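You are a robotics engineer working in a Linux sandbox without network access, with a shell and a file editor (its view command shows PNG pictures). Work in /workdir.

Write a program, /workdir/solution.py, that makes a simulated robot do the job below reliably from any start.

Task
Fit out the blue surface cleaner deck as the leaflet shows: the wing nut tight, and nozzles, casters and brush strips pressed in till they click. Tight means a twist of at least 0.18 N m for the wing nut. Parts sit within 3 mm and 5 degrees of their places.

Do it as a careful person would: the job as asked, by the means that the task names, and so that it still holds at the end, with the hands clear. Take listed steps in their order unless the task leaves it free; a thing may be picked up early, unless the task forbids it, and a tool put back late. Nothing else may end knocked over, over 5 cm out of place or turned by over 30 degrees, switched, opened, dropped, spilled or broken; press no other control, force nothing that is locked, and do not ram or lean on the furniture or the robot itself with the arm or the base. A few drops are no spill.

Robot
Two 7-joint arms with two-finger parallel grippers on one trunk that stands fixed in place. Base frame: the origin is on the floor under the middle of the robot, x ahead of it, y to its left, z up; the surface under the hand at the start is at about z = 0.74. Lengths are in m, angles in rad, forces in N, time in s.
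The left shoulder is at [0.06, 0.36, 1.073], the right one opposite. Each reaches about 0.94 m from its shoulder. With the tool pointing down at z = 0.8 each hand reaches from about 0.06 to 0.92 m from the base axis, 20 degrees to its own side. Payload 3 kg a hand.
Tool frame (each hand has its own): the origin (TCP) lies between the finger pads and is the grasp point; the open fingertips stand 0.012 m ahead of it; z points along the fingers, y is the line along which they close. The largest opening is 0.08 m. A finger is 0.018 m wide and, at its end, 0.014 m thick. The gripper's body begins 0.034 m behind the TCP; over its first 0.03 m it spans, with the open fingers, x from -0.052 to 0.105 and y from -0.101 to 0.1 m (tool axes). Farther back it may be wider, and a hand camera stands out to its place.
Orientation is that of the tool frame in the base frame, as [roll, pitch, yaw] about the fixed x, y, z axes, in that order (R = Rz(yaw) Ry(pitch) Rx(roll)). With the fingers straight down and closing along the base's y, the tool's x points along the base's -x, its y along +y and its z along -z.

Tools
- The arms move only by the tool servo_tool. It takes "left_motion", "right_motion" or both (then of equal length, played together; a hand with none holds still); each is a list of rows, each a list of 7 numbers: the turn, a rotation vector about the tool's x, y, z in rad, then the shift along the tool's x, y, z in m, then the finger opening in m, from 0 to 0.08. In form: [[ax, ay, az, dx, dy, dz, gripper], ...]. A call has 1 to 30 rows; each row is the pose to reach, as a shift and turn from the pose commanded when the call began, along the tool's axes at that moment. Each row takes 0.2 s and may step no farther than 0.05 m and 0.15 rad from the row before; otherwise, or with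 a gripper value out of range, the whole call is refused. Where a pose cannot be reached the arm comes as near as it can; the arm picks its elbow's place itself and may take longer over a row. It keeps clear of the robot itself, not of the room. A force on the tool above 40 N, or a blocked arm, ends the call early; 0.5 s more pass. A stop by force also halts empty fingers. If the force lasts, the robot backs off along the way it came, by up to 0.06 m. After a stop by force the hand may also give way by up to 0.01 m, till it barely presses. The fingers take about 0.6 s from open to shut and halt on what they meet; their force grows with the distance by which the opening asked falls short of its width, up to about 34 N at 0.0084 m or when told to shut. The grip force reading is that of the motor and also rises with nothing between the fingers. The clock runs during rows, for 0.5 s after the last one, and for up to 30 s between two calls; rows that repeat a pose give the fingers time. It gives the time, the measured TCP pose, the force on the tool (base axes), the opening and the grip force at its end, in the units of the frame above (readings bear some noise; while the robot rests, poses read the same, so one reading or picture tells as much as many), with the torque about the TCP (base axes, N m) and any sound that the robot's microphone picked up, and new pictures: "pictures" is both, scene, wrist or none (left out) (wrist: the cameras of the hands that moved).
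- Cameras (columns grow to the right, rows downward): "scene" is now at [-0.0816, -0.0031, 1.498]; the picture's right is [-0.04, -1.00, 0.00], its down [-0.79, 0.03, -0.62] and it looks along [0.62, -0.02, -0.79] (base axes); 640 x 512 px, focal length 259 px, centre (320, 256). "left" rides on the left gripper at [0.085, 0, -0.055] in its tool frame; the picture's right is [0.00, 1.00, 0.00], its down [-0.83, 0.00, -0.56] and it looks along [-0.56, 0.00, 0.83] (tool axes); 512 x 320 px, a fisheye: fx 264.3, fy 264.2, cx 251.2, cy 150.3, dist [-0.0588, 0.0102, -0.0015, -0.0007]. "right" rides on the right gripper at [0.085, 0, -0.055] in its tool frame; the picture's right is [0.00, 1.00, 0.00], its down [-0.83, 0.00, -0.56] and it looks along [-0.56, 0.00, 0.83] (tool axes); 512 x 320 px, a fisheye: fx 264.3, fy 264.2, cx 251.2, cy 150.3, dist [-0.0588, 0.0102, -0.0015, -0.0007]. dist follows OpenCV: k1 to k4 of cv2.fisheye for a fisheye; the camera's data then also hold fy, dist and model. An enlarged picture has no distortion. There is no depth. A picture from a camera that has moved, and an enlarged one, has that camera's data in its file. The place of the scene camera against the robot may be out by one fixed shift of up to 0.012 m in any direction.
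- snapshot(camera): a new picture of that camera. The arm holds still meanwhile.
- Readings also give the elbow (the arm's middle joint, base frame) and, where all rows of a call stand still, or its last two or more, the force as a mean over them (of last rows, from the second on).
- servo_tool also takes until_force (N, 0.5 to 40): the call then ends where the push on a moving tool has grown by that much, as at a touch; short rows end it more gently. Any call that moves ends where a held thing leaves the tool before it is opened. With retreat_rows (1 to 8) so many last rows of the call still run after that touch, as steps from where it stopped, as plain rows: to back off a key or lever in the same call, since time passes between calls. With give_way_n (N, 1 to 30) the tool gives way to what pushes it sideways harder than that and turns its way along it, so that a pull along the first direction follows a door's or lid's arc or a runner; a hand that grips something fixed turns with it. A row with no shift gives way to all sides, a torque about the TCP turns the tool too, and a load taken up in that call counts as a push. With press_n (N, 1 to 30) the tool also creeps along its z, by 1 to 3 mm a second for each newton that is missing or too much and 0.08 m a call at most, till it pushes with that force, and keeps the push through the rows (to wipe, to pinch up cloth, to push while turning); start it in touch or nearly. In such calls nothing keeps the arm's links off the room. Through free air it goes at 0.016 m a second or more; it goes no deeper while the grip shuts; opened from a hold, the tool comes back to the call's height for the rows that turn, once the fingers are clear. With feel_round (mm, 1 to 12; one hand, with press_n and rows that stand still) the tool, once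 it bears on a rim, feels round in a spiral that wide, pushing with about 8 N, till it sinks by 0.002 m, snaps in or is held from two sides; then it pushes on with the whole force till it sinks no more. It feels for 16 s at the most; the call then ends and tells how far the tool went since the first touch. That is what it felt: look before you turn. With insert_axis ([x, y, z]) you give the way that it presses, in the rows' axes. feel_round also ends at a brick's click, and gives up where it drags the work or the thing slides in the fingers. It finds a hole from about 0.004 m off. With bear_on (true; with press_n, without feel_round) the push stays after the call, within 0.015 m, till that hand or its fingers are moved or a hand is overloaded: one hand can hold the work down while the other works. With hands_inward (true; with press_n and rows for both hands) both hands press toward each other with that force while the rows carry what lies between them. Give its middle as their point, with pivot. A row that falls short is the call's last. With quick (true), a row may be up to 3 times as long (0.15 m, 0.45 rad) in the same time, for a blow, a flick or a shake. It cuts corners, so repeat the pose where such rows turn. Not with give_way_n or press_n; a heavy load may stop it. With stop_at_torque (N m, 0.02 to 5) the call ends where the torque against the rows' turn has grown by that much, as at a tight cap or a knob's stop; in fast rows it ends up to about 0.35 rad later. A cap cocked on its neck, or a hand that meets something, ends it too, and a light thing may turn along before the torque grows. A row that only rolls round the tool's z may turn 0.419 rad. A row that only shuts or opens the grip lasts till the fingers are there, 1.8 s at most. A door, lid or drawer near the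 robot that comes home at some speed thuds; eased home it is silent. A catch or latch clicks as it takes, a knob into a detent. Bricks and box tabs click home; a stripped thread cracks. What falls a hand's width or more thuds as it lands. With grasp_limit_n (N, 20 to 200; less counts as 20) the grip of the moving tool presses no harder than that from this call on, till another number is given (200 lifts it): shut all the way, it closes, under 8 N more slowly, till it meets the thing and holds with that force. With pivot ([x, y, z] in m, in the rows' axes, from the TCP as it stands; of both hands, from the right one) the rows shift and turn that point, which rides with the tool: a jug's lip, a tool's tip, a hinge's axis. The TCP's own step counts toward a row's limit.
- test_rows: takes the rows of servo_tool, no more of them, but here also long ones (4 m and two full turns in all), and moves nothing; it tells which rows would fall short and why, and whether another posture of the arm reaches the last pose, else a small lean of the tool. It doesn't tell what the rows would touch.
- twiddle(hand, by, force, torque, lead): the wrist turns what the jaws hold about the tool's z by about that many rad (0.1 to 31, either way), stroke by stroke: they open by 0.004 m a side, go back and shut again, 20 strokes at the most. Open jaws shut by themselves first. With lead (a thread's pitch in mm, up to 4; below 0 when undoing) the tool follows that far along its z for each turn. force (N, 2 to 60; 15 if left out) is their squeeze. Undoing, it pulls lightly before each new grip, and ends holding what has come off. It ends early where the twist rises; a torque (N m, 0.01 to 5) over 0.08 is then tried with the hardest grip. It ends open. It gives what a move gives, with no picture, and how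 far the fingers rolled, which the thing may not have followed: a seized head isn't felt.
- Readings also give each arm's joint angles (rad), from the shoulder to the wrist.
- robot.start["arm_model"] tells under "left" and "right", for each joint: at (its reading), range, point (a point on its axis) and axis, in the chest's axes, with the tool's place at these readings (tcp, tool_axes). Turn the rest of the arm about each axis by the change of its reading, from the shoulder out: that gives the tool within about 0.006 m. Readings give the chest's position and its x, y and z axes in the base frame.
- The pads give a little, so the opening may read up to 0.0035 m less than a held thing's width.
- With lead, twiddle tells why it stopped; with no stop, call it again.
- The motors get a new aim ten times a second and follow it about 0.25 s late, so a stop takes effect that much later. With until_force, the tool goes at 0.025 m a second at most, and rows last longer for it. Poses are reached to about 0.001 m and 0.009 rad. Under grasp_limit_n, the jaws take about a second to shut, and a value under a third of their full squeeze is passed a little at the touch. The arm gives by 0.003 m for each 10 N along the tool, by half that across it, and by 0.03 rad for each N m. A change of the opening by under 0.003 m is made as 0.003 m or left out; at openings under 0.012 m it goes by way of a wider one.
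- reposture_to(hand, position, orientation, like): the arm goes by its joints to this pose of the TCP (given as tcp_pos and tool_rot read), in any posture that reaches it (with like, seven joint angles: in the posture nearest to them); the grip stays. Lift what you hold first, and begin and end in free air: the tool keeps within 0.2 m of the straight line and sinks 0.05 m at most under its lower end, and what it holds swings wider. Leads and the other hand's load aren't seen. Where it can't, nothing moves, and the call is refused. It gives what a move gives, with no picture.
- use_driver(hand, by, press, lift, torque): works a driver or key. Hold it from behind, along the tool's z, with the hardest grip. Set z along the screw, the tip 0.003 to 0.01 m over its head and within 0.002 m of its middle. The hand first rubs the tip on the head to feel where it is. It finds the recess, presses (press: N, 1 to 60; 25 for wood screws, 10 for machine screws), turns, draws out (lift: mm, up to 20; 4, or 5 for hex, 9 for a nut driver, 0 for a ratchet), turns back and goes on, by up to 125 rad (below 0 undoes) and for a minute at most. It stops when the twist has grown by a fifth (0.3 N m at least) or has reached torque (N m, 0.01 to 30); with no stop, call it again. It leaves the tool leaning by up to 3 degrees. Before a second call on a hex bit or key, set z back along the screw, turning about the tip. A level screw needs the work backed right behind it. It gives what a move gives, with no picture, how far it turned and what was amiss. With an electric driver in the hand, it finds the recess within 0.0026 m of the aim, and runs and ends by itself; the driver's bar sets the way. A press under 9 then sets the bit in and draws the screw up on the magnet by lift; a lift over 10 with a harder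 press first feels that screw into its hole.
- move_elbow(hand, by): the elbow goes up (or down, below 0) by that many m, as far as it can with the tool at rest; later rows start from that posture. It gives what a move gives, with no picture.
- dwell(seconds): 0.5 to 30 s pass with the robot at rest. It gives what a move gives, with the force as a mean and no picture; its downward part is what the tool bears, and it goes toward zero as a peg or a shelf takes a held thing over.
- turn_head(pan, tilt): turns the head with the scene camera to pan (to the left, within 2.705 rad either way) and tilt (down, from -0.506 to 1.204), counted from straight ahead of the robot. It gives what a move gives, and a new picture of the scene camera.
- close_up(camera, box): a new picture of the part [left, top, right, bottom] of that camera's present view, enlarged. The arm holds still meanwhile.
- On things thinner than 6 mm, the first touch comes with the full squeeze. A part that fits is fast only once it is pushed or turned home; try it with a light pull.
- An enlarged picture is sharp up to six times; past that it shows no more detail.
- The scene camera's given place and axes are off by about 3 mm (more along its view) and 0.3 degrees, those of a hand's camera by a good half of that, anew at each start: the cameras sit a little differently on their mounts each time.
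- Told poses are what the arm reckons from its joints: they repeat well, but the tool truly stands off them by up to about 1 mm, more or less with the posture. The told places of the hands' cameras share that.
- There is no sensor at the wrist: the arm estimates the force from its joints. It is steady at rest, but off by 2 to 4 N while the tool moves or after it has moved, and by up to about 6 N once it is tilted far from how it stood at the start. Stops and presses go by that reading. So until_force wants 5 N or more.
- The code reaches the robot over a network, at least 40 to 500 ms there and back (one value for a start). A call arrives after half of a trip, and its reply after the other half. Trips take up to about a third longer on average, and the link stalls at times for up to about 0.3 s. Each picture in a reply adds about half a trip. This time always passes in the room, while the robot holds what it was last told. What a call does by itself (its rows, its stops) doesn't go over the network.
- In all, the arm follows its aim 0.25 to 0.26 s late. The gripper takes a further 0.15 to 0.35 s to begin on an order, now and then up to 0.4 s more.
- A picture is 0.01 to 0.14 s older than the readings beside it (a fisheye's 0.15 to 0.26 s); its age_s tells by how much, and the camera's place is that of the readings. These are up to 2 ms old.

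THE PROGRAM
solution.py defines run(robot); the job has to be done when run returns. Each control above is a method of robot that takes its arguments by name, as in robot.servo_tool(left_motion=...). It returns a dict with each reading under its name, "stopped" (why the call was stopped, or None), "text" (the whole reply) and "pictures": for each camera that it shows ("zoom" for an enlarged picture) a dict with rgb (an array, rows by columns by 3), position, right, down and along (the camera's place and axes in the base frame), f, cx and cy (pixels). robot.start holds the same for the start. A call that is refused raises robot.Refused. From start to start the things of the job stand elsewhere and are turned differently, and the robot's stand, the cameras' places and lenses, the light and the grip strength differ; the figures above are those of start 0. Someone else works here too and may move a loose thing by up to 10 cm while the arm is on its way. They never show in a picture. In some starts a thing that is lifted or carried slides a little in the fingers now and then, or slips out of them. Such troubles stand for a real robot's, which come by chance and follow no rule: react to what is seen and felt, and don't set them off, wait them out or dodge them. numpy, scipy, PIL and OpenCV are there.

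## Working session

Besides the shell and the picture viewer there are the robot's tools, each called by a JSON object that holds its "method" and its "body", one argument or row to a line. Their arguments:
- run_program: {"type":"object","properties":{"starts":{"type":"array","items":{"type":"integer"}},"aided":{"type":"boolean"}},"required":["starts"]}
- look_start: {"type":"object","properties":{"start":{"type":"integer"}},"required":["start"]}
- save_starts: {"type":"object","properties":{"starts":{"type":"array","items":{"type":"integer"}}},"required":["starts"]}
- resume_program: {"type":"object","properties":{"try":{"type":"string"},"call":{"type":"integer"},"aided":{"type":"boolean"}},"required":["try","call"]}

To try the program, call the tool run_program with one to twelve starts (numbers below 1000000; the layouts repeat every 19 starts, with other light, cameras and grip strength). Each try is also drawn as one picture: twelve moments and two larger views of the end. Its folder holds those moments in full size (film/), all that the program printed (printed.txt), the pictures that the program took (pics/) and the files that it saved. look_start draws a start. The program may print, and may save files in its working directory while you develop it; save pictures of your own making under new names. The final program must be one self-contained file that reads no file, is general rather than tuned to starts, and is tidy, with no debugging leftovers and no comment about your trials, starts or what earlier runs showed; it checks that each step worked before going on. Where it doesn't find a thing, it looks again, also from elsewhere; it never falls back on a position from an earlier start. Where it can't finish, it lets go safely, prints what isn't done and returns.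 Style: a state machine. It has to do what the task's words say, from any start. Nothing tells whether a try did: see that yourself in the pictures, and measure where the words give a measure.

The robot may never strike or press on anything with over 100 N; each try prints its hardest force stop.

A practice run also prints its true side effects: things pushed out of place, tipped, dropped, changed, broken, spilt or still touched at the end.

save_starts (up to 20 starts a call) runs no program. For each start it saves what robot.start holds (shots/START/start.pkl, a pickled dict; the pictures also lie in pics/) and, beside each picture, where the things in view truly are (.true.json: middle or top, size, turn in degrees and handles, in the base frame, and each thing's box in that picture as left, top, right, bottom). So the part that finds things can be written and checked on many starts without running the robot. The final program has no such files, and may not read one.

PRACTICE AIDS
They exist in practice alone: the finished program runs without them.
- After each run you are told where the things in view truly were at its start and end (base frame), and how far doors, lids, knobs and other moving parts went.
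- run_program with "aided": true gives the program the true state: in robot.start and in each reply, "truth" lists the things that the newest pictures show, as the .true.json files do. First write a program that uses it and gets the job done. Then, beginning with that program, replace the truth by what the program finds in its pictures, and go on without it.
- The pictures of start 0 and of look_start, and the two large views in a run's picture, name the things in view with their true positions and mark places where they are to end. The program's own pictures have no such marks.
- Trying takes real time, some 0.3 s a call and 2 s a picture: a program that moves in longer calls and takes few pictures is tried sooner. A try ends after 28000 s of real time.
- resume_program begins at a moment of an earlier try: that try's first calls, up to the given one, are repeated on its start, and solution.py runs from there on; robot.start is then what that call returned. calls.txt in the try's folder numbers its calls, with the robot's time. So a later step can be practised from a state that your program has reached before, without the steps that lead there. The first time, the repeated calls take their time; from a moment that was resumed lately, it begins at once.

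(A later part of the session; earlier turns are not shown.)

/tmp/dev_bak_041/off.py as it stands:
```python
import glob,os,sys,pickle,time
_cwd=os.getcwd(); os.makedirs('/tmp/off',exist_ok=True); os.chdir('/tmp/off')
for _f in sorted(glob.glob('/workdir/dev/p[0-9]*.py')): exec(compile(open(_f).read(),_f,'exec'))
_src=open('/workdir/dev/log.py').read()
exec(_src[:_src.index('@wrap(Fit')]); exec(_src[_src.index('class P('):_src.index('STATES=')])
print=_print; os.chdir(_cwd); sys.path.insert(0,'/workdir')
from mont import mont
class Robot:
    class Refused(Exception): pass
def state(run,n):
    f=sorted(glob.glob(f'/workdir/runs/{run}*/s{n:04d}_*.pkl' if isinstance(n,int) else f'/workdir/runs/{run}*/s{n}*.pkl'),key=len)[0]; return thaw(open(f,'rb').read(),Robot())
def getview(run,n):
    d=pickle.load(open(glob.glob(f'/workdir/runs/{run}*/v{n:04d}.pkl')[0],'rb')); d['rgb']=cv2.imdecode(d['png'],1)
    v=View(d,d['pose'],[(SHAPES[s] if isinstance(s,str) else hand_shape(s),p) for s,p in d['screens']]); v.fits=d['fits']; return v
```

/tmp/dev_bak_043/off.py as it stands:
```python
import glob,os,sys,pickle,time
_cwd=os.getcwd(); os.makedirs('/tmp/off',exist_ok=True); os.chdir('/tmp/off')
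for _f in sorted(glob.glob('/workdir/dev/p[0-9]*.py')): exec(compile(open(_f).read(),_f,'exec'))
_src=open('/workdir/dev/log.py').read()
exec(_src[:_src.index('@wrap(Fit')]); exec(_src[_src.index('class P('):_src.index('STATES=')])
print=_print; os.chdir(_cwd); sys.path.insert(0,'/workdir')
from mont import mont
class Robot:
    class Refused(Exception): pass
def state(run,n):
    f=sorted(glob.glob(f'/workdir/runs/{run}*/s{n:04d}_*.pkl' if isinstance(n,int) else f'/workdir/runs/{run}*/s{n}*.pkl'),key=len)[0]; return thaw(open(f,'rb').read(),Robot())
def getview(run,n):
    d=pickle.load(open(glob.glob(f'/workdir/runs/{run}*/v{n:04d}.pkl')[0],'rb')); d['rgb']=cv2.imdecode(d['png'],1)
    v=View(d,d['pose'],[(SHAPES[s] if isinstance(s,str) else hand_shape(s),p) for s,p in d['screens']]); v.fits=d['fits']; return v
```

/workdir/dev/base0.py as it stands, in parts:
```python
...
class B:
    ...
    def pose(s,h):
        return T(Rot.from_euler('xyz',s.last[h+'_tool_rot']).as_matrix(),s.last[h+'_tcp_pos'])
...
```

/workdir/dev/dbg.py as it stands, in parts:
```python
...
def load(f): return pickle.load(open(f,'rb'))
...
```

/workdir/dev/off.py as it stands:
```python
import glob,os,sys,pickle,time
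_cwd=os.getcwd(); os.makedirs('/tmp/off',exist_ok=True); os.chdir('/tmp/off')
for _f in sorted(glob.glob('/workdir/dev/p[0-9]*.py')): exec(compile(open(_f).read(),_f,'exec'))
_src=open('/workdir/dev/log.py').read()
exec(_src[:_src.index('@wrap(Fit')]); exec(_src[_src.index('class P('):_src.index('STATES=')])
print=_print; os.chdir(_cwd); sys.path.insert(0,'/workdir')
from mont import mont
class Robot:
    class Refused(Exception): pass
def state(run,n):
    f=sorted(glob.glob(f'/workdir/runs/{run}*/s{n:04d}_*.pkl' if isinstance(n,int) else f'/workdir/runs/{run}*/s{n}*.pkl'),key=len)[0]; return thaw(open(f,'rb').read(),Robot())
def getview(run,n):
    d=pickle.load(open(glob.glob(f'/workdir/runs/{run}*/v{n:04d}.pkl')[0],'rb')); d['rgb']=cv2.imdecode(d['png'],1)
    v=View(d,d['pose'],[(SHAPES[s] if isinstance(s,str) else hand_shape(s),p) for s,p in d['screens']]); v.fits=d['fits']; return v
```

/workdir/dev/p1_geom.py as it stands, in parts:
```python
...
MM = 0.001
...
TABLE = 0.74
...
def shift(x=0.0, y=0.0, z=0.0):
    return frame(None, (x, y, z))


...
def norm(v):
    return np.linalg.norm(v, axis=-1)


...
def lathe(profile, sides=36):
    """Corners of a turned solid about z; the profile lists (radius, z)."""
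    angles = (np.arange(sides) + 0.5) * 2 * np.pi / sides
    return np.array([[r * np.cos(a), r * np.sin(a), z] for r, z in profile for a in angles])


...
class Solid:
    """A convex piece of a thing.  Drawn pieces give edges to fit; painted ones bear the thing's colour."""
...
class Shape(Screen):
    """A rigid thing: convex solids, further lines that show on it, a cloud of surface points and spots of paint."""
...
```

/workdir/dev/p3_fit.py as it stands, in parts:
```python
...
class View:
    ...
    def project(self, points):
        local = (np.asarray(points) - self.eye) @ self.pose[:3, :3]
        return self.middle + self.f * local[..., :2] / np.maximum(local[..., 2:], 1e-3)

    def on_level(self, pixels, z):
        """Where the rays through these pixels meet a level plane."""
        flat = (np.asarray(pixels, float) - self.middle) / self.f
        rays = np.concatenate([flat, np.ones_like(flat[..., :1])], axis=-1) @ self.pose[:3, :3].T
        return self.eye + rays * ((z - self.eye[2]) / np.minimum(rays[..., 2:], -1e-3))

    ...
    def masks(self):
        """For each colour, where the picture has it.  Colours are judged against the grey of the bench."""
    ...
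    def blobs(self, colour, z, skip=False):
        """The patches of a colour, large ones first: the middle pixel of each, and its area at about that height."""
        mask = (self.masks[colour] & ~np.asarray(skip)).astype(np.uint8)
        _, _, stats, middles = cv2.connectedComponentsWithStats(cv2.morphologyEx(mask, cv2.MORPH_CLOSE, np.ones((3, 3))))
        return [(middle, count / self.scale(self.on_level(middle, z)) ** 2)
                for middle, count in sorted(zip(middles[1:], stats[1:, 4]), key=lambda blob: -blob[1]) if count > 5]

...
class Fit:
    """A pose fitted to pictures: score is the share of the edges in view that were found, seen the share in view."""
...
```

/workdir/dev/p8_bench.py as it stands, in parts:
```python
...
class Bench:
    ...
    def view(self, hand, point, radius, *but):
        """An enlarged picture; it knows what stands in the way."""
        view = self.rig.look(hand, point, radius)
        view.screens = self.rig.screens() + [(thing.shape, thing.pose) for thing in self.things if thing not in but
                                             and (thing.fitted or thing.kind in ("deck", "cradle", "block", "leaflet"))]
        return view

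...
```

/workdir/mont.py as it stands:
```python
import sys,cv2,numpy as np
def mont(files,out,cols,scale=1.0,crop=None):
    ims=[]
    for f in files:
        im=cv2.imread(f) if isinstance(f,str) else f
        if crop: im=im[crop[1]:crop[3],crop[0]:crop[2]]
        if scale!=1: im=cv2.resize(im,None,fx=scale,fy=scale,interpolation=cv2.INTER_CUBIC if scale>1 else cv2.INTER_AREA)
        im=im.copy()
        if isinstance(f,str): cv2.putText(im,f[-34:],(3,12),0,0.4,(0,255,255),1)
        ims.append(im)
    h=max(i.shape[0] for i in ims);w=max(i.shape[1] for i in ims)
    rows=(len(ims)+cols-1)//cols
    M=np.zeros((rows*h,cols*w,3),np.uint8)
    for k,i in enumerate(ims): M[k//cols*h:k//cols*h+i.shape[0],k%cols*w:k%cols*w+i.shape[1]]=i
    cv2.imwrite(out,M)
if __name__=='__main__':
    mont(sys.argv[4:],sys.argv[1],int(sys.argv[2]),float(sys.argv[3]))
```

```bash
cd /workdir; sed -n 200,219p dev/p3_more.py; cat > /tmp/a.py <<'E'
exec(open('/workdir/dev/off.py').read())
runs=sorted(set(os.path.dirname(f) for f in glob.glob('/workdir/runs/04[23459]*/s*_next_step.pkl')))
def discs(view):
    light=cv2.GaussianBlur(view.rgb.max(axis=2).astype(np.float32),(0,0),0.7)
    scale=view.scale(view.on_level(view.size/2,TABLE))
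    widest=int(min(0.06*scale,250))
    m=np.uint8((light>1.3*cv2.morphologyEx(light,cv2.MORPH_OPEN,np.ones((widest,widest))))&view.masks['white'])
    m=cv2.morphologyEx(m,cv2.MORPH_CLOSE,np.ones((3,3)))
    for c in cv2.findContours(m,cv2.RETR_EXTERNAL,cv2.CHAIN_APPROX_NONE)[0]:
        if len(c)<20: continue
        pts=np.float32(view.on_level(c[:,0,:],TABLE+0.01)[:,:2]*1000)
        if not 500<cv2.contourArea(cv2.convexHull(pts))<2500: continue
        best=(0,)
        rng=np.random.default_rng(0)
        p=pts.astype(float); idx=rng.integers(0,len(p),(200,3)); a,b_,c_=p[idx[:,0]],p[idx[:,1]],p[idx[:,2]]
        A=2*np.stack([b_-a,c_-a],1); r=np.stack([(b_**2).sum(1)-(a**2).sum(1),(c_**2).sum(1)-(a**2).sum(1)],1)
        ok=np.abs(np.linalg.det(A))>50
        if not ok.any(): continue
        cen=np.linalg.solve(A[ok],r[ok][...,None])[...,0]; rad=norm(cen-a[ok])
        for q,R in zip(cen,rad):
            if 13<R<24:
                inl=np.abs(norm(p-q)-R)<1.3
                cov=len(set(np.int32((np.arctan2(*(p[inl]-q).T)+np.pi)/(2*np.pi)*24)))/24
                best=max(best,(cov,R,*q))
        if best[0]>0.6: yield best
for r in runs:
    run=os.path.basename(r)
    try: job=state(run,'*_next_step'); job=job[0] if isinstance(job,tuple) else job
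    except Exception as e: continue
    b=job.bench; deck=b.middle; out=[]; nv=0
    for f in sorted(glob.glob(f'{r}/v*.pkl'))[:100]:
        n=int(f[-8:-4]); d=pickle.load(open(f,'rb'))
        if not(d['f']<330 and d['pose'][2,3]<1.3): continue
        v=getview(run,n); nv+=1
        for cov,R,x,y in discs(v): out.append(f"({x/1000-deck[0]:.2f},{y/1000-deck[1]:.2f} r{R:.0f} {cov:.2f} v{n})")
    print(run,nv,' '.join(out[:9]))
E
python /tmp/a.py
```

```text
        around = view.outline(self.shape, pose, 3 * self.grain) & ~view.outline(self.shape, pose, self.grain)
        around &= ~view.covered(self.shape)
        return view.masks[self.colour][around].sum() / max(around.sum(), 1)


LOOKS = {kind: Looks(kind, *rest) for kind, *rest in (
    ("bearing", "red", (0, 0, 9), (25, 600), [[-Z]], 2, 0.38, 0),
    ("caster", "red", (5, 0, 31), (150, 3000), [[Y, -Y], [None, X, -X]], 2.5, 0.39),
    ("nozzle", "green", (0, 0, 7), (50, 1000), [[X], [None, Z, X - Z / 2]], 2, 0.39),
    ("nut", "brass", (0, 0, 9), (25, 900), [[Y, Y + X / 3, Y - X / 3], [-Z, Z]], 2, 0.39),
    ("bar", "brass", (92, 0, 12), (25, 700), [[-Z], [Z, Y]], 3, 0.31),
    ("strip", "black", (115, 0, 16), (500, 16000), [[-Z], [Z, X, -X]], 4, 0.75),
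    ("backing", "black", (115, 0, 16), (500, 16000), [], 2.5, 0.4),
    ("block", "wood", (0, 0, 22), (6000, 45000), [[-Z]], 5, 0.5, 180),
    ("deck", "blue", (0, 0, 55), (30000, 120000), [[None]], 4, 0.3, 90),
    ("leaflet", "white", (78, 0, 135), (40000, 300000), [[None]], 10, 0.5))}


def close_looks(kind):
    return LOOKS["backing" if kind == "strip" else kind]
042_start12 24 (-0.00,-0.00 r20 0.75 v18) (-0.15,-0.09 r15 0.67 v31) (-0.03,0.54 r24 0.96 v47) (-0.01,-0.01 r20 0.67 v51) (-0.05,0.02 r22 0.92 v88) (0.18,-0.01 r17 0.67 v88) (-0.10,0.22 r20 0.67 v100) (-0.09,0.31 r19 0.67 v100) (0.26,0.18 r19 0.71 v103)
042_start16 21 (-0.01,0.00 r14 0.62 v40) (-0.06,-0.48 r14 0.83 v59) (0.01,-0.02 r18 0.62 v66) (-0.04,0.53 r24 0.96 v73) (-0.06,-0.48 r13 0.67 v83) (-0.01,0.06 r21 0.96 v85) (-0.04,-0.00 r20 0.88 v90) (0.05,0.18 r14 0.71 v138) (-0.06,0.02 r22 0.92 v138)
042_start17 28 (0.00,-0.00 r19 0.71 v17) (-0.03,0.53 r23 0.83 v51) (-0.22,-0.08 r13 0.62 v55) (-0.01,-0.01 r18 0.71 v55) (-0.32,-0.08 r14 0.62 v95) (-0.05,0.02 r23 0.88 v102) (0.26,0.02 r15 0.62 v102) (0.32,-0.01 r15 0.62 v102) (0.18,-0.05 r15 0.62 v118)
042_start3 8 (0.29,0.14 r14 0.62 v17) (0.30,0.07 r21 0.62 v17) (0.17,-0.17 r15 1.00 v30) (0.17,-0.17 r16 1.00 v36) (-0.33,-0.06 r24 0.67 v42) (-0.03,0.53 r24 0.96 v47) (0.14,0.20 r16 1.00 v112) (0.36,0.08 r13 0.71 v112) (0.36,0.13 r17 0.67 v112)
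043_start12 18 (0.00,-0.00 r19 1.00 v17) (-0.16,-0.04 r21 0.62 v32) (0.31,0.02 r14 0.67 v38) (0.01,-0.01 r18 0.62 v43) (-0.03,0.47 r14 0.62 v43) (-0.03,0.54 r24 0.67 v43) (-0.04,0.53 r24 0.96 v49) (0.26,-0.22 r16 1.00 v82) (0.22,-0.17 r20 0.71 v82)
043_start16 11 (0.00,-0.01 r13 0.71 v17) (0.18,-0.05 r13 0.67 v31) (0.17,-0.06 r16 0.62 v37) (-0.24,-0.08 r20 0.75 v43) (0.01,-0.01 r19 0.67 v43) (-0.03,0.54 r23 0.75 v43) (0.32,0.00 r14 0.67 v43) (-0.03,0.54 r24 1.00 v49) (0.36,-0.10 r16 0.67 v52)
043_start17 16 (-0.05,0.29 r13 0.62 v17) (0.00,0.00 r18 0.79 v17) (0.41,0.12 r16 0.79 v17) (-0.04,0.54 r24 0.75 v43) (-0.03,0.53 r24 0.96 v48) (0.21,-0.11 r18 0.79 v57) (0.07,-0.41 r15 0.71 v57) (0.01,0.16 r19 0.67 v68) (0.40,0.02 r15 0.67 v101)
043_start3 10 (0.17,-0.17 r16 1.00 v36) (-0.03,0.54 r24 0.75 v42) (-0.06,-0.44 r14 0.62 v73) (0.15,-0.22 r14 0.71 v447)
045_start16 17 (-0.23,-0.08 r13 0.71 v163) (0.25,0.20 r13 0.62 v163) (-0.23,0.09 r15 0.62 v165) (-0.24,-0.15 r20 0.62 v165) (-0.12,-0.12 r13 0.62 v171) (0.00,-0.01 r16 0.62 v194) (0.45,0.08 r22 0.62 v196) (0.01,0.00 r19 0.83 v196) (0.00,0.02 r18 0.92 v198)
049_start19 12 (-0.16,-0.04 r16 0.75 v18) (0.00,-0.00 r19 1.00 v18) (-0.16,-0.04 r16 1.00 v31) (0.37,0.00 r14 0.71 v37) (-0.17,-0.04 r16 1.00 v42) (0.01,-0.01 r19 0.71 v42) (-0.01,0.49 r13 0.62 v42) (-0.04,0.54 r23 0.75 v42) (-0.04,0.54 r24 0.96 v48)
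049_start21 26 (-0.13,-0.35 r16 1.00 v29) (-0.13,-0.35 r16 1.00 v36) (-0.03,0.54 r24 0.75 v42) (-0.04,0.54 r24 0.96 v48) (-0.13,-0.35 r17 1.00 v57) (-0.30,-0.43 r13 0.62 v57) (-0.00,-0.16 r21 0.71 v75) (-0.07,0.15 r14 0.62 v75) (-0.05,0.02 r22 0.88 v82)
049_start23 24 (-0.31,-0.07 r16 0.62 v17) (-0.00,0.00 r18 0.62 v17) (0.31,-0.00 r13 0.62 v17) (-0.16,-0.43 r17 1.00 v29) (-0.36,-0.08 r19 0.79 v39) (0.00,0.05 r15 0.67 v46) (-0.04,0.53 r24 0.96 v46) (-0.16,-0.42 r17 1.00 v55) (-0.05,0.16 r16 0.71 v65)
049_start24 27 (0.00,-0.00 r19 1.00 v17) (0.17,-0.13 r20 0.62 v33) (-0.27,0.09 r14 0.67 v33) (-0.11,-0.43 r16 1.00 v33) (-0.11,-0.43 r16 1.00 v40) (-0.03,0.54 r24 0.75 v46) (-0.04,0.53 r24 0.96 v52) (0.44,0.37 r15 0.71 v56) (0.16,-0.14 r16 0.75 v61)
049_start25 17 (0.33,0.16 r15 0.71 v17) (0.31,-0.04 r24 0.75 v17) (0.10,-0.16 r16 0.79 v29) (0.11,-0.09 r14 1.00 v35) (0.01,-0.01 r19 0.79 v40) (-0.04,0.54 r24 0.75 v40) (0.18,-0.04 r14 0.79 v46) (-0.04,0.54 r24 0.96 v46) (0.16,-0.10 r15 0.75 v55)
049_start26 12 (-0.24,0.21 r20 0.67 v17) (-0.13,0.33 r14 0.62 v17) (-0.00,0.00 r20 1.00 v17) (0.29,0.19 r14 0.71 v17) (-0.21,-0.48 r15 0.62 v34) (0.24,-0.08 r15 0.67 v37) (0.12,-0.36 r17 1.00 v37) (0.02,-0.02 r20 0.67 v43) (-0.36,0.34 r16 0.62 v43)
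```

```bash
cd /workdir; sed -n 1,200p dev/p3_more.py; cat > /tmp/a.py <<'E'
exec(open('/workdir/dev/off.py').read())
ims=[]
for run,n,rel in (('049_start23',29,(-0.16,-0.43)),('049_start23',55,(-0.16,-0.43)),('049_start24',33,(-0.11,-0.43)),('049_start24',40,(-0.11,-0.43)),('049_start21',29,(-0.13,-0.35)),('049_start21',36,(-0.13,-0.35)),('049_start23',46,(-0.04,0.53)),('049_start24',46,(-0.04,0.53)),('049_start24',52,(-0.04,0.53)),('049_start21',42,(-0.04,0.53))):
    job=state(run,'*_next_step'); deck=job.bench.middle
    v=getview(run,n); p=np.int32(v.project(deck+[*rel,0.01])); 
    im=cv2.copyMakeBorder(v.rgb[...,::-1],40,40,40,40,0)[p[1]:p[1]+80,p[0]:p[0]+80]
    ims.append(cv2.resize(im,None,fx=3,fy=3,interpolation=cv2.INTER_CUBIC))
    if rel[1]<0: print(run,n,[(int(a/MM**2)) for q,a in v.blobs('red',TABLE+0.015) if norm(q-p)<20])
mont(ims,'/workdir/v/a.png',5)
E
python /tmp/a.py
```

```text
# ---------------------------------------------------------------- telling things by colour and outline

def resting(shape, down):
    """The shape as it rests on the side that faces about that way, with its lowest point at z = 0."""
    planes = ConvexHull(shape.corners).equations
    climb = planes[:, :3] @ unit(down)
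    depth = -(planes[:, :3] @ shape.cloud.mean(axis=0) + planes[:, 3])
    pose = swing(planes[(climb / depth).argmax(), :3], -Z)
    return shift(z=-carry(pose, shape.corners)[:, 2].min()) @ pose


def look_up(maps, layers, pixels):
    """Values from maps that have an empty border of one pixel."""
    at = np.clip(np.round(pixels).astype(int) + 1, 0, np.array(maps.shape[:0:-1]) - 1)
    return maps[layers, at[..., 1], at[..., 0]]


class Looks:
    """How a kind of thing shows: a patch of colour with an area in a range (mm2) round a mark.

    It rests on one of the sides that are listed, the likely ones first; None stands for upright as drawn.
    It looks the same again after a turn by period.  Grain is the size of the finest detail that tells,
    and least is the merit from which on a fit counts.
    """

    def __init__(self, kind, colour, mark, areas, sides, grain, least, period=360):
        self.shape, self.colour, self.mark, self.least = SHAPES[kind], colour, np.array(mark) * MM, least
        self.areas, self.grain, self.period = np.array(areas) * MM ** 2, grain * MM, period * DEG
        self.rests = [[np.eye(4) if down is None else resting(self.shape, down) for down in group] for group in sides]

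    def paint_share(self, pose, view):
        """How much of the thing's paint shows where it should, and how many spots of it should show."""
        spots = carry(pose, self.shape.paint[~self.shape.hidden(self.shape.paint, carry(inverse(pose), view.eye))])
        pixels = np.round(view.project(spots[view.shows(spots, self.shape)])).astype(int)
        near = cv2.dilate(view.masks[self.colour].astype(np.uint8), np.ones((3, 3)))
        return near[pixels[:, 1], pixels[:, 0]].sum() / max(len(pixels), 1), len(pixels)

    def evidence(self, view, grain):
        """Maps of where an edge of each of eight directions, or else the paint, lies within grain pixels."""
        dx, dy = view.slope(grain / 3)
        most = (dx * dx + dy * dy).argmax(axis=2)[..., None]
        dx, dy = (np.take_along_axis(d, most, axis=2)[..., 0] for d in (dx, dy))
        steep, way = np.hypot(dx, dy), np.arctan2(dy, dx)
        maps = [np.minimum(steep / 22, 1) * (steep > 8) * (np.abs(np.cos(way - k * np.pi / 8)) > 0.93) for k in range(8)]
        reach = cv2.getStructuringElement(cv2.MORPH_ELLIPSE, (2 * int(grain / 2) + 1,) * 2)
        maps = [cv2.dilate(m.astype(np.float32), reach) for m in maps] + [view.masks[self.colour]]
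        return np.pad(np.array(maps, np.float32) * ~view.covered(self.shape), ((0, 0), (1, 1), (1, 1)))

    def witnesses(self, view, pose):
        """Points on the thing's edges and paint that face the view, the map of evidence for each, and its weight."""
        shape, eye = self.shape, carry(inverse(pose), view.eye)
        shown, paint = shape.visible(eye), shape.paint[~shape.hidden(shape.paint, eye)]
        shown = shown[::len(shown) // 150 + 1]
        points = carry(pose, shape.points[shown])
        along = view.project(points + shape.along[shown] @ pose[:3, :3].T * 1e-4) - view.project(points)
        ways = np.round(np.arctan2(along[:, 1], along[:, 0]) * 8 / np.pi + 4).astype(int) % 8
        counts = [len(shown), len(paint)]
        return (np.vstack([points, carry(pose, paint)]), np.append(ways, np.full(len(paint), 8)),
                np.repeat([2, 1] / np.maximum(counts, 1), counts))

    def guesses(self, view, pixel, floor, rests, slack):
        """Poses on that floor with the mark within slack of the pixel, the most promising first."""
        shape, found = self.shape, []
        scale = view.scale(view.on_level(pixel, floor))
        grain = max(self.grain * scale, 2)
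        maps = self.evidence(view, grain)
        steps = np.arange(-np.ceil(slack * scale / grain), np.ceil(slack * scale / grain) + 1) * grain
        shifts = cuboid(steps, steps, (0,))[:, :2]
        turns = int(self.period * norm(shape.corners - self.mark).max() * scale / grain / 1.5) + 1
        for rest, yaw in itertools.product(rests, np.arange(turns) * self.period / turns):
            pose = shift(z=floor) @ turn(Z, yaw) @ rest
            mark = carry(pose, self.mark)
            pose = shift(*view.on_level(pixel, mark[2]) - mark) @ pose
            points, layers, weights = self.witnesses(view, pose)
            merit = look_up(maps, layers, view.project(points) + shifts[:, None]) @ weights
            pose = shift(*view.on_level(pixel + shifts[merit.argmax()], mark[2]) - carry(pose, self.mark)) @ pose
            found.append((merit.max(), pose))
        return [pose for _, pose in sorted(found, key=lambda guess: -guess[0])]

    def settle(self, guess, views, slack):
        """The fit of a thing that rests on something level, and its merit."""
        reaches = [reach for reach in (24, 12, 6, 3, 1.5, 0.8) if 0.3 * self.grain <= reach * MM <= 1.5 * slack]
        tilt = 0.3 * MM / self.shape.radius
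        fit = Fit(self.shape, guess, views, [tilt, tilt, slack / self.shape.radius, slack, slack, 0.2 * MM], reaches)
        paint = max(self.paint_share(fit.pose, view)[0] for view in views)
        fit.merit = fit.score * min(0.6 + 0.6 * paint, 1) * min(fit.seen / 0.5, 1)
        return fit

    def polish(self, fit, views):
        """Tries for a better fit from the pose found, and from slightly turned ones."""
        centre = carry(fit.pose, self.shape.centre)
        for way in (0, 1, -1):
            guess = turn_about(centre, Z * way * self.grain / self.shape.radius) @ fit.pose
            fit = max(fit, self.settle(guess, views, self.grain), key=lambda fit: fit.merit)
        return fit

    def search(self, view, pixel, floors, slack):
        """The best fit of the thing with its mark within slack of the pixel."""
        best = None
        for rests in self.rests:
            for floor in floors:
                tried = []
                for guess in self.guesses(view, pixel, floor, rests, slack):
                    if len(tried) < 3 or len(tried) < 6 and all(gap_between(guess, other)[1] > 0.3 for other in tried):
                        tried.append(guess)
                fit = max((self.settle(guess, [view], 2 * self.grain) for guess in tried), key=lambda fit: fit.merit)
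                fit = self.polish(fit, [view])
                best = fit if best is None or fit.merit > best.merit else best
            if best.merit > 0.55:
                break
        return best

    def ranked(self, views, poses, shifts, grain, screened=True):
        """The poses, each with the best of these shifts, in the order of the evidence that the views give for them."""
        maps, found = [self.evidence(view, grain * view.scale(poses[0][:3, 3])) for view in views], []
        for pose in poses:
            votes = 0
            for view, evidence in zip(views, maps):
                points, layers, weights = self.witnesses(view, pose)
                weights = weights * view.shows(points, self.shape) if screened else weights
                votes = votes + look_up(evidence, layers, view.project(points + shifts[:, None])) @ weights
            found.append((votes.max(), shift(*shifts[votes.argmax()]) @ pose))
        return [pose for _, pose in sorted(found, key=lambda guess: -guess[0])]

    def in_grip(self, views, tool, held):
        """The fit of a thing that was last known at held in the tool's frame, and may have slid between the pads."""
        shape, leeway, grain = self.shape, [0.03, 0.1, 0.05, 3 * MM, 0.5 * MM, 3 * MM], 0.6 * self.grain
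        first = best = Fit(shape, tool @ held, views, leeway, (3, 1.5, 0.8, 0.6), tool)
        steps = np.arange(-7, 8) * grain
        shifts = cuboid(steps, (0,), steps) @ tool[:3, :3].T
        for spins_tried in ((0,), (-15, 15, -30, 30))[:1 + (shape.radius < 0.06)]:
            if best.score > 0.62:
                break
            poses = [tool @ turn(Y, pitch) @ held @ turn(Z, spin * DEG)
                     for pitch, spin in itertools.product(np.arange(-16, 17) * grain / shape.radius, spins_tried)]
            guesses = self.ranked(views, poses, shifts, grain)[:20]
            guesses += [tool @ shift(*slid) @ held for slid in cuboid(steps[1::2], (0,), steps[1::2]) if 0 in spins_tried]
            for guess in guesses:
                fit = Fit(shape, guess, views, leeway, (2, 1.5, 0.8, 0.6), tool)
                if fit.score * min(fit.seen / max(first.seen, 0.01), 1) > best.score + (0.1 if best is first else 0):
                    best = fit
        return best

    def tumble(self, views, strange):
        """Poses of any tilt whose paint lies on its colour in the views, and covers the strange pixels of it."""
        chance, middle = np.random.default_rng(0), self.shape.paint.mean(axis=0)
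        paint, clues, seeds = chance.permutation(self.shape.paint)[:48] - middle, [], []
        for view, mask in zip(views, strange):
            if mask.any():
                pixels, scale = np.argwhere(mask)[:, ::-1], view.scale(view.on_level(view.size / 2, TABLE))
                far = cv2.distanceTransform(np.uint8(~view.masks[self.colour]), cv2.DIST_L2, 3) / scale
                clues.append((view, np.pad(np.minimum(far, 0.008) - 0.008, 1)[None], chance.choice(pixels, 32), scale))
                seeds.append(view.on_level(chance.choice(pixels, 3000), TABLE + chance.uniform(0, 0.13, (3000, 1))))
        if len(clues) < 2:
            return []

        def misfit(rots, middles):
            points, total = paint @ np.swapaxes(rots, 1, 2) + middles[:, None], 0
            for view, far, targets, scale in clues:
                pixels = view.project(points)
                apart = cdist(targets, pixels.reshape(-1, 2)).reshape(len(targets), len(rots), -1).min(axis=2) / scale
                total = total + look_up(far, 0, pixels).mean(axis=1) + np.clip(apart, 1.5 * self.grain, 0.02).mean(axis=0)
            return total + 3 * np.maximum(TABLE - points[..., 2].min(axis=1), 0)

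        rots = Rotation.random(3000 * len(seeds), chance).as_matrix()
        middles = np.concatenate(seeds) - spun(rots, chance.choice(paint, len(rots)))
        misfits = misfit(rots, middles)
        for spread in np.geomspace(0.012, 0.0008, 120):
            best = np.argsort(misfits)[:max(int(0.86 * len(rots)), 100)]
            rots, middles, misfits = rots[best], middles[best], misfits[best]
            turns, shifts = spread * chance.standard_normal((2, len(rots), 3)) * chance.random((2, len(rots), 1))
            trial = Rotation.from_rotvec(1.5 * turns / norm(paint).max()).as_matrix() @ rots, middles + shifts
            misses = misfit(*trial)
            better = misses < misfits
            rots[better], middles[better], misfits[better] = trial[0][better], trial[1][better], misses[better]
        return [frame(rots[k], middles[k] - rots[k] @ middle) for k in np.argsort(misfits)]

    def anyhow(self, views, strange, possible):
        """The best fit of the thing in any possible pose to views from several sides."""
        shape, guesses, fits = self.shape, self.tumble(views, strange), []
        if guesses and shape.radius < 0.06:
            middle, steps = carry(guesses[0], shape.paint.mean(axis=0)), self.grain * np.arange(-1.5, 2) * 1.3
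            poses = [turn_about(middle, rotvec) @ guesses[0] for rotvec in Rotation.random(2500, 0).as_rotvec()]
            poses = self.ranked(views, poses, cuboid(steps, steps, steps), 1.5 * self.grain, False)
            guesses = guesses[:30] + list(itertools.islice(filter(possible, poses), 70))
        leeway = [0.3 if shape.radius < 0.06 else 0.1] * 3 + [4 * MM] * 3
        for count, reaches in ((100, (4, 2.5, 1.5)), (30, (4, 2.5, 1.5)), (12, (2.5, 1.5, 1))):
            fits = [Fit(shape, guess, views, leeway, reaches) for guess in guesses[:count]]
            for fit in fits:
                paint = np.median([self.paint_share(fit.pose, view)[0] for view in views])
                fit.merit = fit.score * min(0.4 + paint, 1) * np.sqrt(fit.seen)
            fits = sorted((fit for fit in fits if possible(fit.pose)), key=lambda fit: -fit.merit)
            guesses = [fit.pose for fit in fits]
        return fits[0] if fits else None

    def spill(self, pose, view):
        """How much of the thing's surroundings has its colour too."""
        around = view.outline(self.shape, pose, 3 * self.grain) & ~view.outline(self.shape, pose, self.grain)
049_start23 29 []
049_start23 55 []
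049_start24 33 []
049_start24 40 []
049_start21 29 []
049_start21 36 []
```

View /workdir/v/a.png

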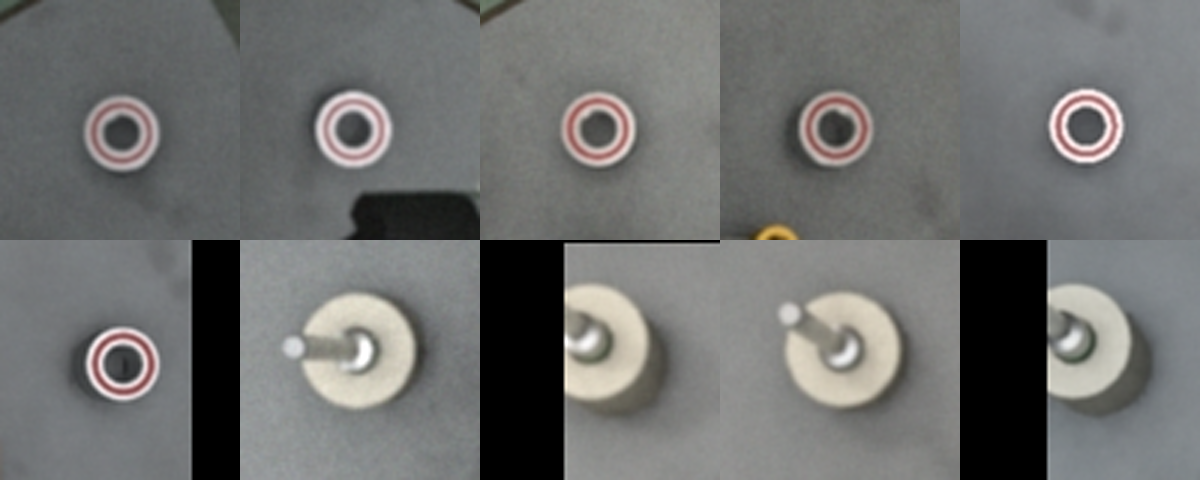

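```bash
cd /workdir; sed -n 1,151p dev/p2_shapes.py
```

```text
# ---------------------------------------------------------------- the parts, as they sit when fitted (z up)

ALONG_X, ALONG_Y = turn(Y, np.pi / 2), turn(X, np.pi / 2)
STRIP_RADIUS, STRIP_HALF = 128, 43.9 * DEG


def bearing_shape():
    lines = [edge for r in (8.8, 10.3, 13.7) for edge in arc(r, 9) + arc(r, 0, (0, -1))]
    return Shape([Solid(lathe([(15.4, 0), (16, 0.6), (16, 8.4), (15.4, 9)]))], lines, paint=lathe([(12, 0), (12, 9)]))


def bar_shape():
    solids = [Solid(cuboid((-15, 15), (-13, 13), (0, 16))),
              Solid(carry(shift(z=8) @ ALONG_X, lathe([(6, -85), (6, 85)], 24)))]
    lines = []
    for side in (-1, 1):
        solids.append(Solid(lathe([(9.5, 0.5), (9.5, 18)]) + [92 * side, 0, 0], painted=True))
        lines += moved(shift(92 * side), arc(6.1, 18, pieces=24))
        for z, normal in ((16, Z), (0, -Z)):
            lines += line((-6.5, 4.7 * side, z), (6.5, 4.7 * side, z), normal)
            lines += line((6.5 * side, -4.7, z), (6.5 * side, 4.7, z), normal)
    return Shape(solids, lines, step=1.5)


def nut_shape():
    wing = np.array([(6, 1.5), (12.2, 2.5), (20, 13), (19.1, 20), (13.3, 20), (6, 9.6)])
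    solids = [Solid(plate(wing * [side, 1], (-2.2, 2.2)), painted=True) for side in (-1, 1)]
    hub = Solid(lathe([(7, 0), (7.5, 0.5), (7.5, 10.5), (7, 11)]), painted=True)
    return Shape([hub] + solids, arc(4.2, 11, pieces=18) + arc(4.2, 0, (0, -1), pieces=18), step=0.7, spacing=2)


def nozzle_shape():
    return Shape([Solid(lathe([(10.6, 0), (10.6, 12), (8.4, 14)]), painted=True),
                  Solid(lathe([(3.5, -13), (4.5, -12), (4.5, 0.5)], 24)),
                  Solid(lathe([(4.2, 13), (4.2, 14.5)], 24))], step=0.7, spacing=2)


def caster_shape():
    hub = shift(5, 0, 29) @ ALONG_Y
    cheek = [(-10.4, 5), (10.4, 5), (11, 32), (5, 36), (-1, 32)]
    return Shape([Solid(carry(hub, lathe([(15.4, -8), (18, -6), (18, 6), (15.4, 8)], 48)), painted=True),
                  Solid(lathe([(12.4, 0), (13, 0.6), (13, 6.1), (12.4, 6.7)])),
                  Solid(lathe([(4, -18), (5, -17), (5, 0.5)], 24)),
                  Solid(plate(cheek, (9.5, 11.7))), Solid(plate(cheek, (-11.7, -9.5)))])


def strip_solids(hides):
    """A strip's origin is the centre of its curve, at the level of its foot; its middle lies on +x."""
    angles = np.linspace(-STRIP_HALF, STRIP_HALF, 13)
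    return [Solid([(STRIP_RADIUS + r) * heading(a) + z * Z for r in radii for a in ends for z in zs], True, False, hides)
            for radii, zs in (((-3.7, 4), (0, 15.6)), ((-2.5, 2.5), (15.6, 36))) for ends in zip(angles, angles[1:])]


def strip_shape():
    """The edges that show from afar, against the bench."""
    inner, outer, lines = STRIP_RADIUS - 4, STRIP_RADIUS + 4, []
    for radius, side in ((inner, -1), (outer, 1)):
        lines += arc(radius, 0.3, (side, 0), (0, 1), (-STRIP_HALF, STRIP_HALF), 60)
    for side in (-1, 1):
        way, normal = heading(side * STRIP_HALF), heading(side * (STRIP_HALF + np.pi / 2))
        lines += line(inner * way + 0.3 * Z, outer * way + 0.3 * Z, normal, Z)
        for radius in (inner, outer):
            lines += line(radius * way + Z, radius * way + 17 * Z, Z)
    return Shape(strip_solids(False), lines, step=2, spacing=3)


def backing_shape():
    """The edges of a strip's backing, as they show from close by."""
    lines = []
    for side, end in itertools.product((-1, 1), (-1, 1)):
        way, normal = heading(end * STRIP_HALF), heading(end * (STRIP_HALF + np.pi / 2))
        radius, z = STRIP_RADIUS + 4 * side, 7.8 + 7.8 * end
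        lines += arc(radius, z, (side, 0), span=(-STRIP_HALF, STRIP_HALF), pieces=60)
        lines += line(radius * way, radius * way + 15.6 * Z, unit(normal + side * way)) * 3
        lines += line(radius * way + 15.6 * Z, STRIP_RADIUS * way + 15.6 * Z, Z) * 3
        lines += line(radius * way, STRIP_RADIUS * way, normal) * 3
    return Shape(strip_solids(True), lines, step=1.5, spacing=3)


# ---------------------------------------------------------------- the deck and what stands round it

RIM, SOCKET_TOP, SOCKET_RADIUS, DECK_FLOOR = 80, 66, 165, 46
LUGS = [turn(Z, a * DEG) for a in (45, 135, 225, 315)]


def rim_lines():
    return [edge for r in (119.6, 122.3, 133.6, 136.2) for edge in arc(r, RIM, pieces=180)]


def groove_shape():
    """The rim with its groove, which ribs divide into one quarter for each strip."""
    ribs = [edge for lug in LUGS for side in (-1, 1)
            for edge in moved(lug, line((123.6, 1.5 * side, RIM - 2), (132.2, 1.5 * side, RIM - 2), Z, side * Y))]
    return Shape([Solid(lathe([(136, 42), (136, DECK_FLOOR)]), drawn=False)], rim_lines() + ribs * 6, step=2)


def socket_solid(pose):
    return Solid(carry(pose, lathe([(12, 43), (12, SOCKET_TOP)])))


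def spindle_solids():
    return [Solid(lathe([(19, DECK_FLOOR), (19, 51), (18, 52)])),
            Solid(lathe([(7.5, 51), (7.5, 59.7), (6.2, 61)])),
            Solid(np.vstack([cuboid((-6, 6), (-4.2, 4.2), (60, 75.8)), cuboid((-4.8, 4.8), (-3, 3), (77,))])),
            Solid(lathe([(3, 76), (3, 87.6), (2, 89)], 24))]


def deck_shape():
    """The origin is on the bench under the spindle; x is the long side of the spindle's key."""
    lugs = [lug @ shift(SOCKET_RADIUS) for lug in LUGS]
    lines = rim_lines() + [edge for lug in lugs for edge in moved(lug, arc(6.1, SOCKET_TOP, pieces=18))]
    solids = [socket_solid(lug) for lug in lugs]
    solids.append(Solid(lathe([(136, 42), (136, DECK_FLOOR)], 72), painted=True, drawn=False))
    for a in np.arange(36) * 10 * DEG:
        wall = [r * heading(a + d) + z * Z for r in (119, 136.8) for d in (0, 10 * DEG) for z in (42, RIM)]
        solids.append(Solid(wall, drawn=False))
    solids += [Solid(carry(lug, cuboid((135, 155), (-3, 3), (42, 63))), drawn=False) for lug in LUGS]
    return Shape(solids, lines, step=4, spacing=4, bulk=solids + spindle_solids())


def cradle_shape():
    """The cross and the four posts on which the deck rests, with the deck's shade."""
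    solids = [Solid(carry(lug, cuboid(*box)), drawn=False) for lug in LUGS
              for box in (((123, 177), (-18, 18), (0, 42)), ((0, 180), (-21, 21), (0, 4)))]
    return Shape(solids + [Solid(lathe([(142, 0), (142, 0.5)]), drawn=False, hides=False)], spacing=4, bulk=solids)


BLOCK_HOLES = [(x, y) for x in (-30, 30) for y in (-68, 0, 68)]


def block_shape():
    holes = [edge for x, y in BLOCK_HOLES for edge in moved(shift(x, y), arc(5.3, 22, dark=(-1, 0), pieces=12))]
    return Shape([Solid(cuboid((-60, 60), (-100, 100), (0, 22)), painted=True)], holes, step=4, spacing=4)


def leaflet_shape():
    """The origin is the middle of the panel's foot; it leans back along x."""
    panel = Solid(plate([(0, 2), (3, 0), (152, 263), (149, 265)], (-210, 210)), painted=True)
    prop = Solid(plate([(0, 0), (190, 0), (95, 160)], (-210, 210)), drawn=False, hides=False)
    return Shape([panel], step=8, spacing=8, bulk=[panel, prop])


SHAPES = {"bearing": bearing_shape(), "bar": bar_shape(), "nut": nut_shape(), "nozzle": nozzle_shape(),
          "caster": caster_shape(), "strip": strip_shape(), "block": block_shape(), "deck": deck_shape(),
          "leaflet": leaflet_shape(), "backing": backing_shape(), "groove": groove_shape(),
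          "cradle": cradle_shape(), "spindle": Shape(spindle_solids(), step=0.8),
          "socket": Shape([socket_solid(np.eye(4))], arc(6.1, SOCKET_TOP, pieces=18), step=0.7),
          "bar end": Shape([Solid(lathe([(9.5, 0.5), (9.5, 18)]))], arc(6.1, 18, pieces=18), step=0.7),
          "clutter": Shape([Solid(lathe([(25, 0), (25, 70)]))], step=8, spacing=4)}
```

```bash
cd /workdir; cat > /tmp/a.py <<'E'
exec(open('/workdir/dev/off.py').read())
sets=[]
for run,ns in (('049_start24',(46,52)),('049_start21',(42,48)),('049_start25',(40,46))):
    job=state(run,'*_next_step'); sets.append((job.bench.middle,[getview(run,n) for n in ns]))
res=[]
for r in (21,22,23,24):
  for h in (15,20,25,30,35):
    sh=Shape([Solid(lathe([(r,0),(r,h)]),painted=True)],step=2,spacing=4)
    sc=[]
    for deck,views in sets:
        f=max((Fit(sh,shift(*(deck+[-0.04+dx,0.53+dy,0])),views,[0.003,0.003,0.003,0.01,0.01,0.0002],(12,6,3,1.5,1)) for dx in(-.005,.005) for dy in (-.01,0,.01)),key=lambda f:f.score)
        sc.append(f.score)
    res.append((np.mean(sc).round(2),r,h,(f.pose[:3,3]-deck).round(3).tolist()))
print(sorted(res)[-5:])
E
python /tmp/a.py
```

```text
[(np.float64(0.5), 24, 20, [-0.035, 0.531, -0.0]), (np.float64(0.56), 22, 15, [-0.036, 0.531, 0.0]), (np.float64(0.57), 23, 20, [-0.036, 0.532, 0.0]), (np.float64(0.7), 23, 15, [-0.037, 0.532, -0.0]), (np.float64(0.88), 24, 15, [-0.037, 0.533, -0.0])]
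```

```bash
cd /workdir; sed -i 's/for r in (21,22,23,24)/for r in (23.5,24,24.5,25)/; s/for h in (15,20,25,30,35)/for h in (8,10,12,14,16)/' /tmp/a.py; python /tmp/a.py
```

```text
[(np.float64(0.82), 23.5, 16, [-0.037, 0.532, -0.0]), (np.float64(0.83), 24, 16, [-0.037, 0.533, -0.0]), (np.float64(0.83), 24.5, 14, [-0.037, 0.534, 0.0]), (np.float64(0.85), 23.5, 14, [-0.037, 0.533, -0.0]), (np.float64(0.88), 24, 14, [-0.037, 0.533, -0.0])]
```

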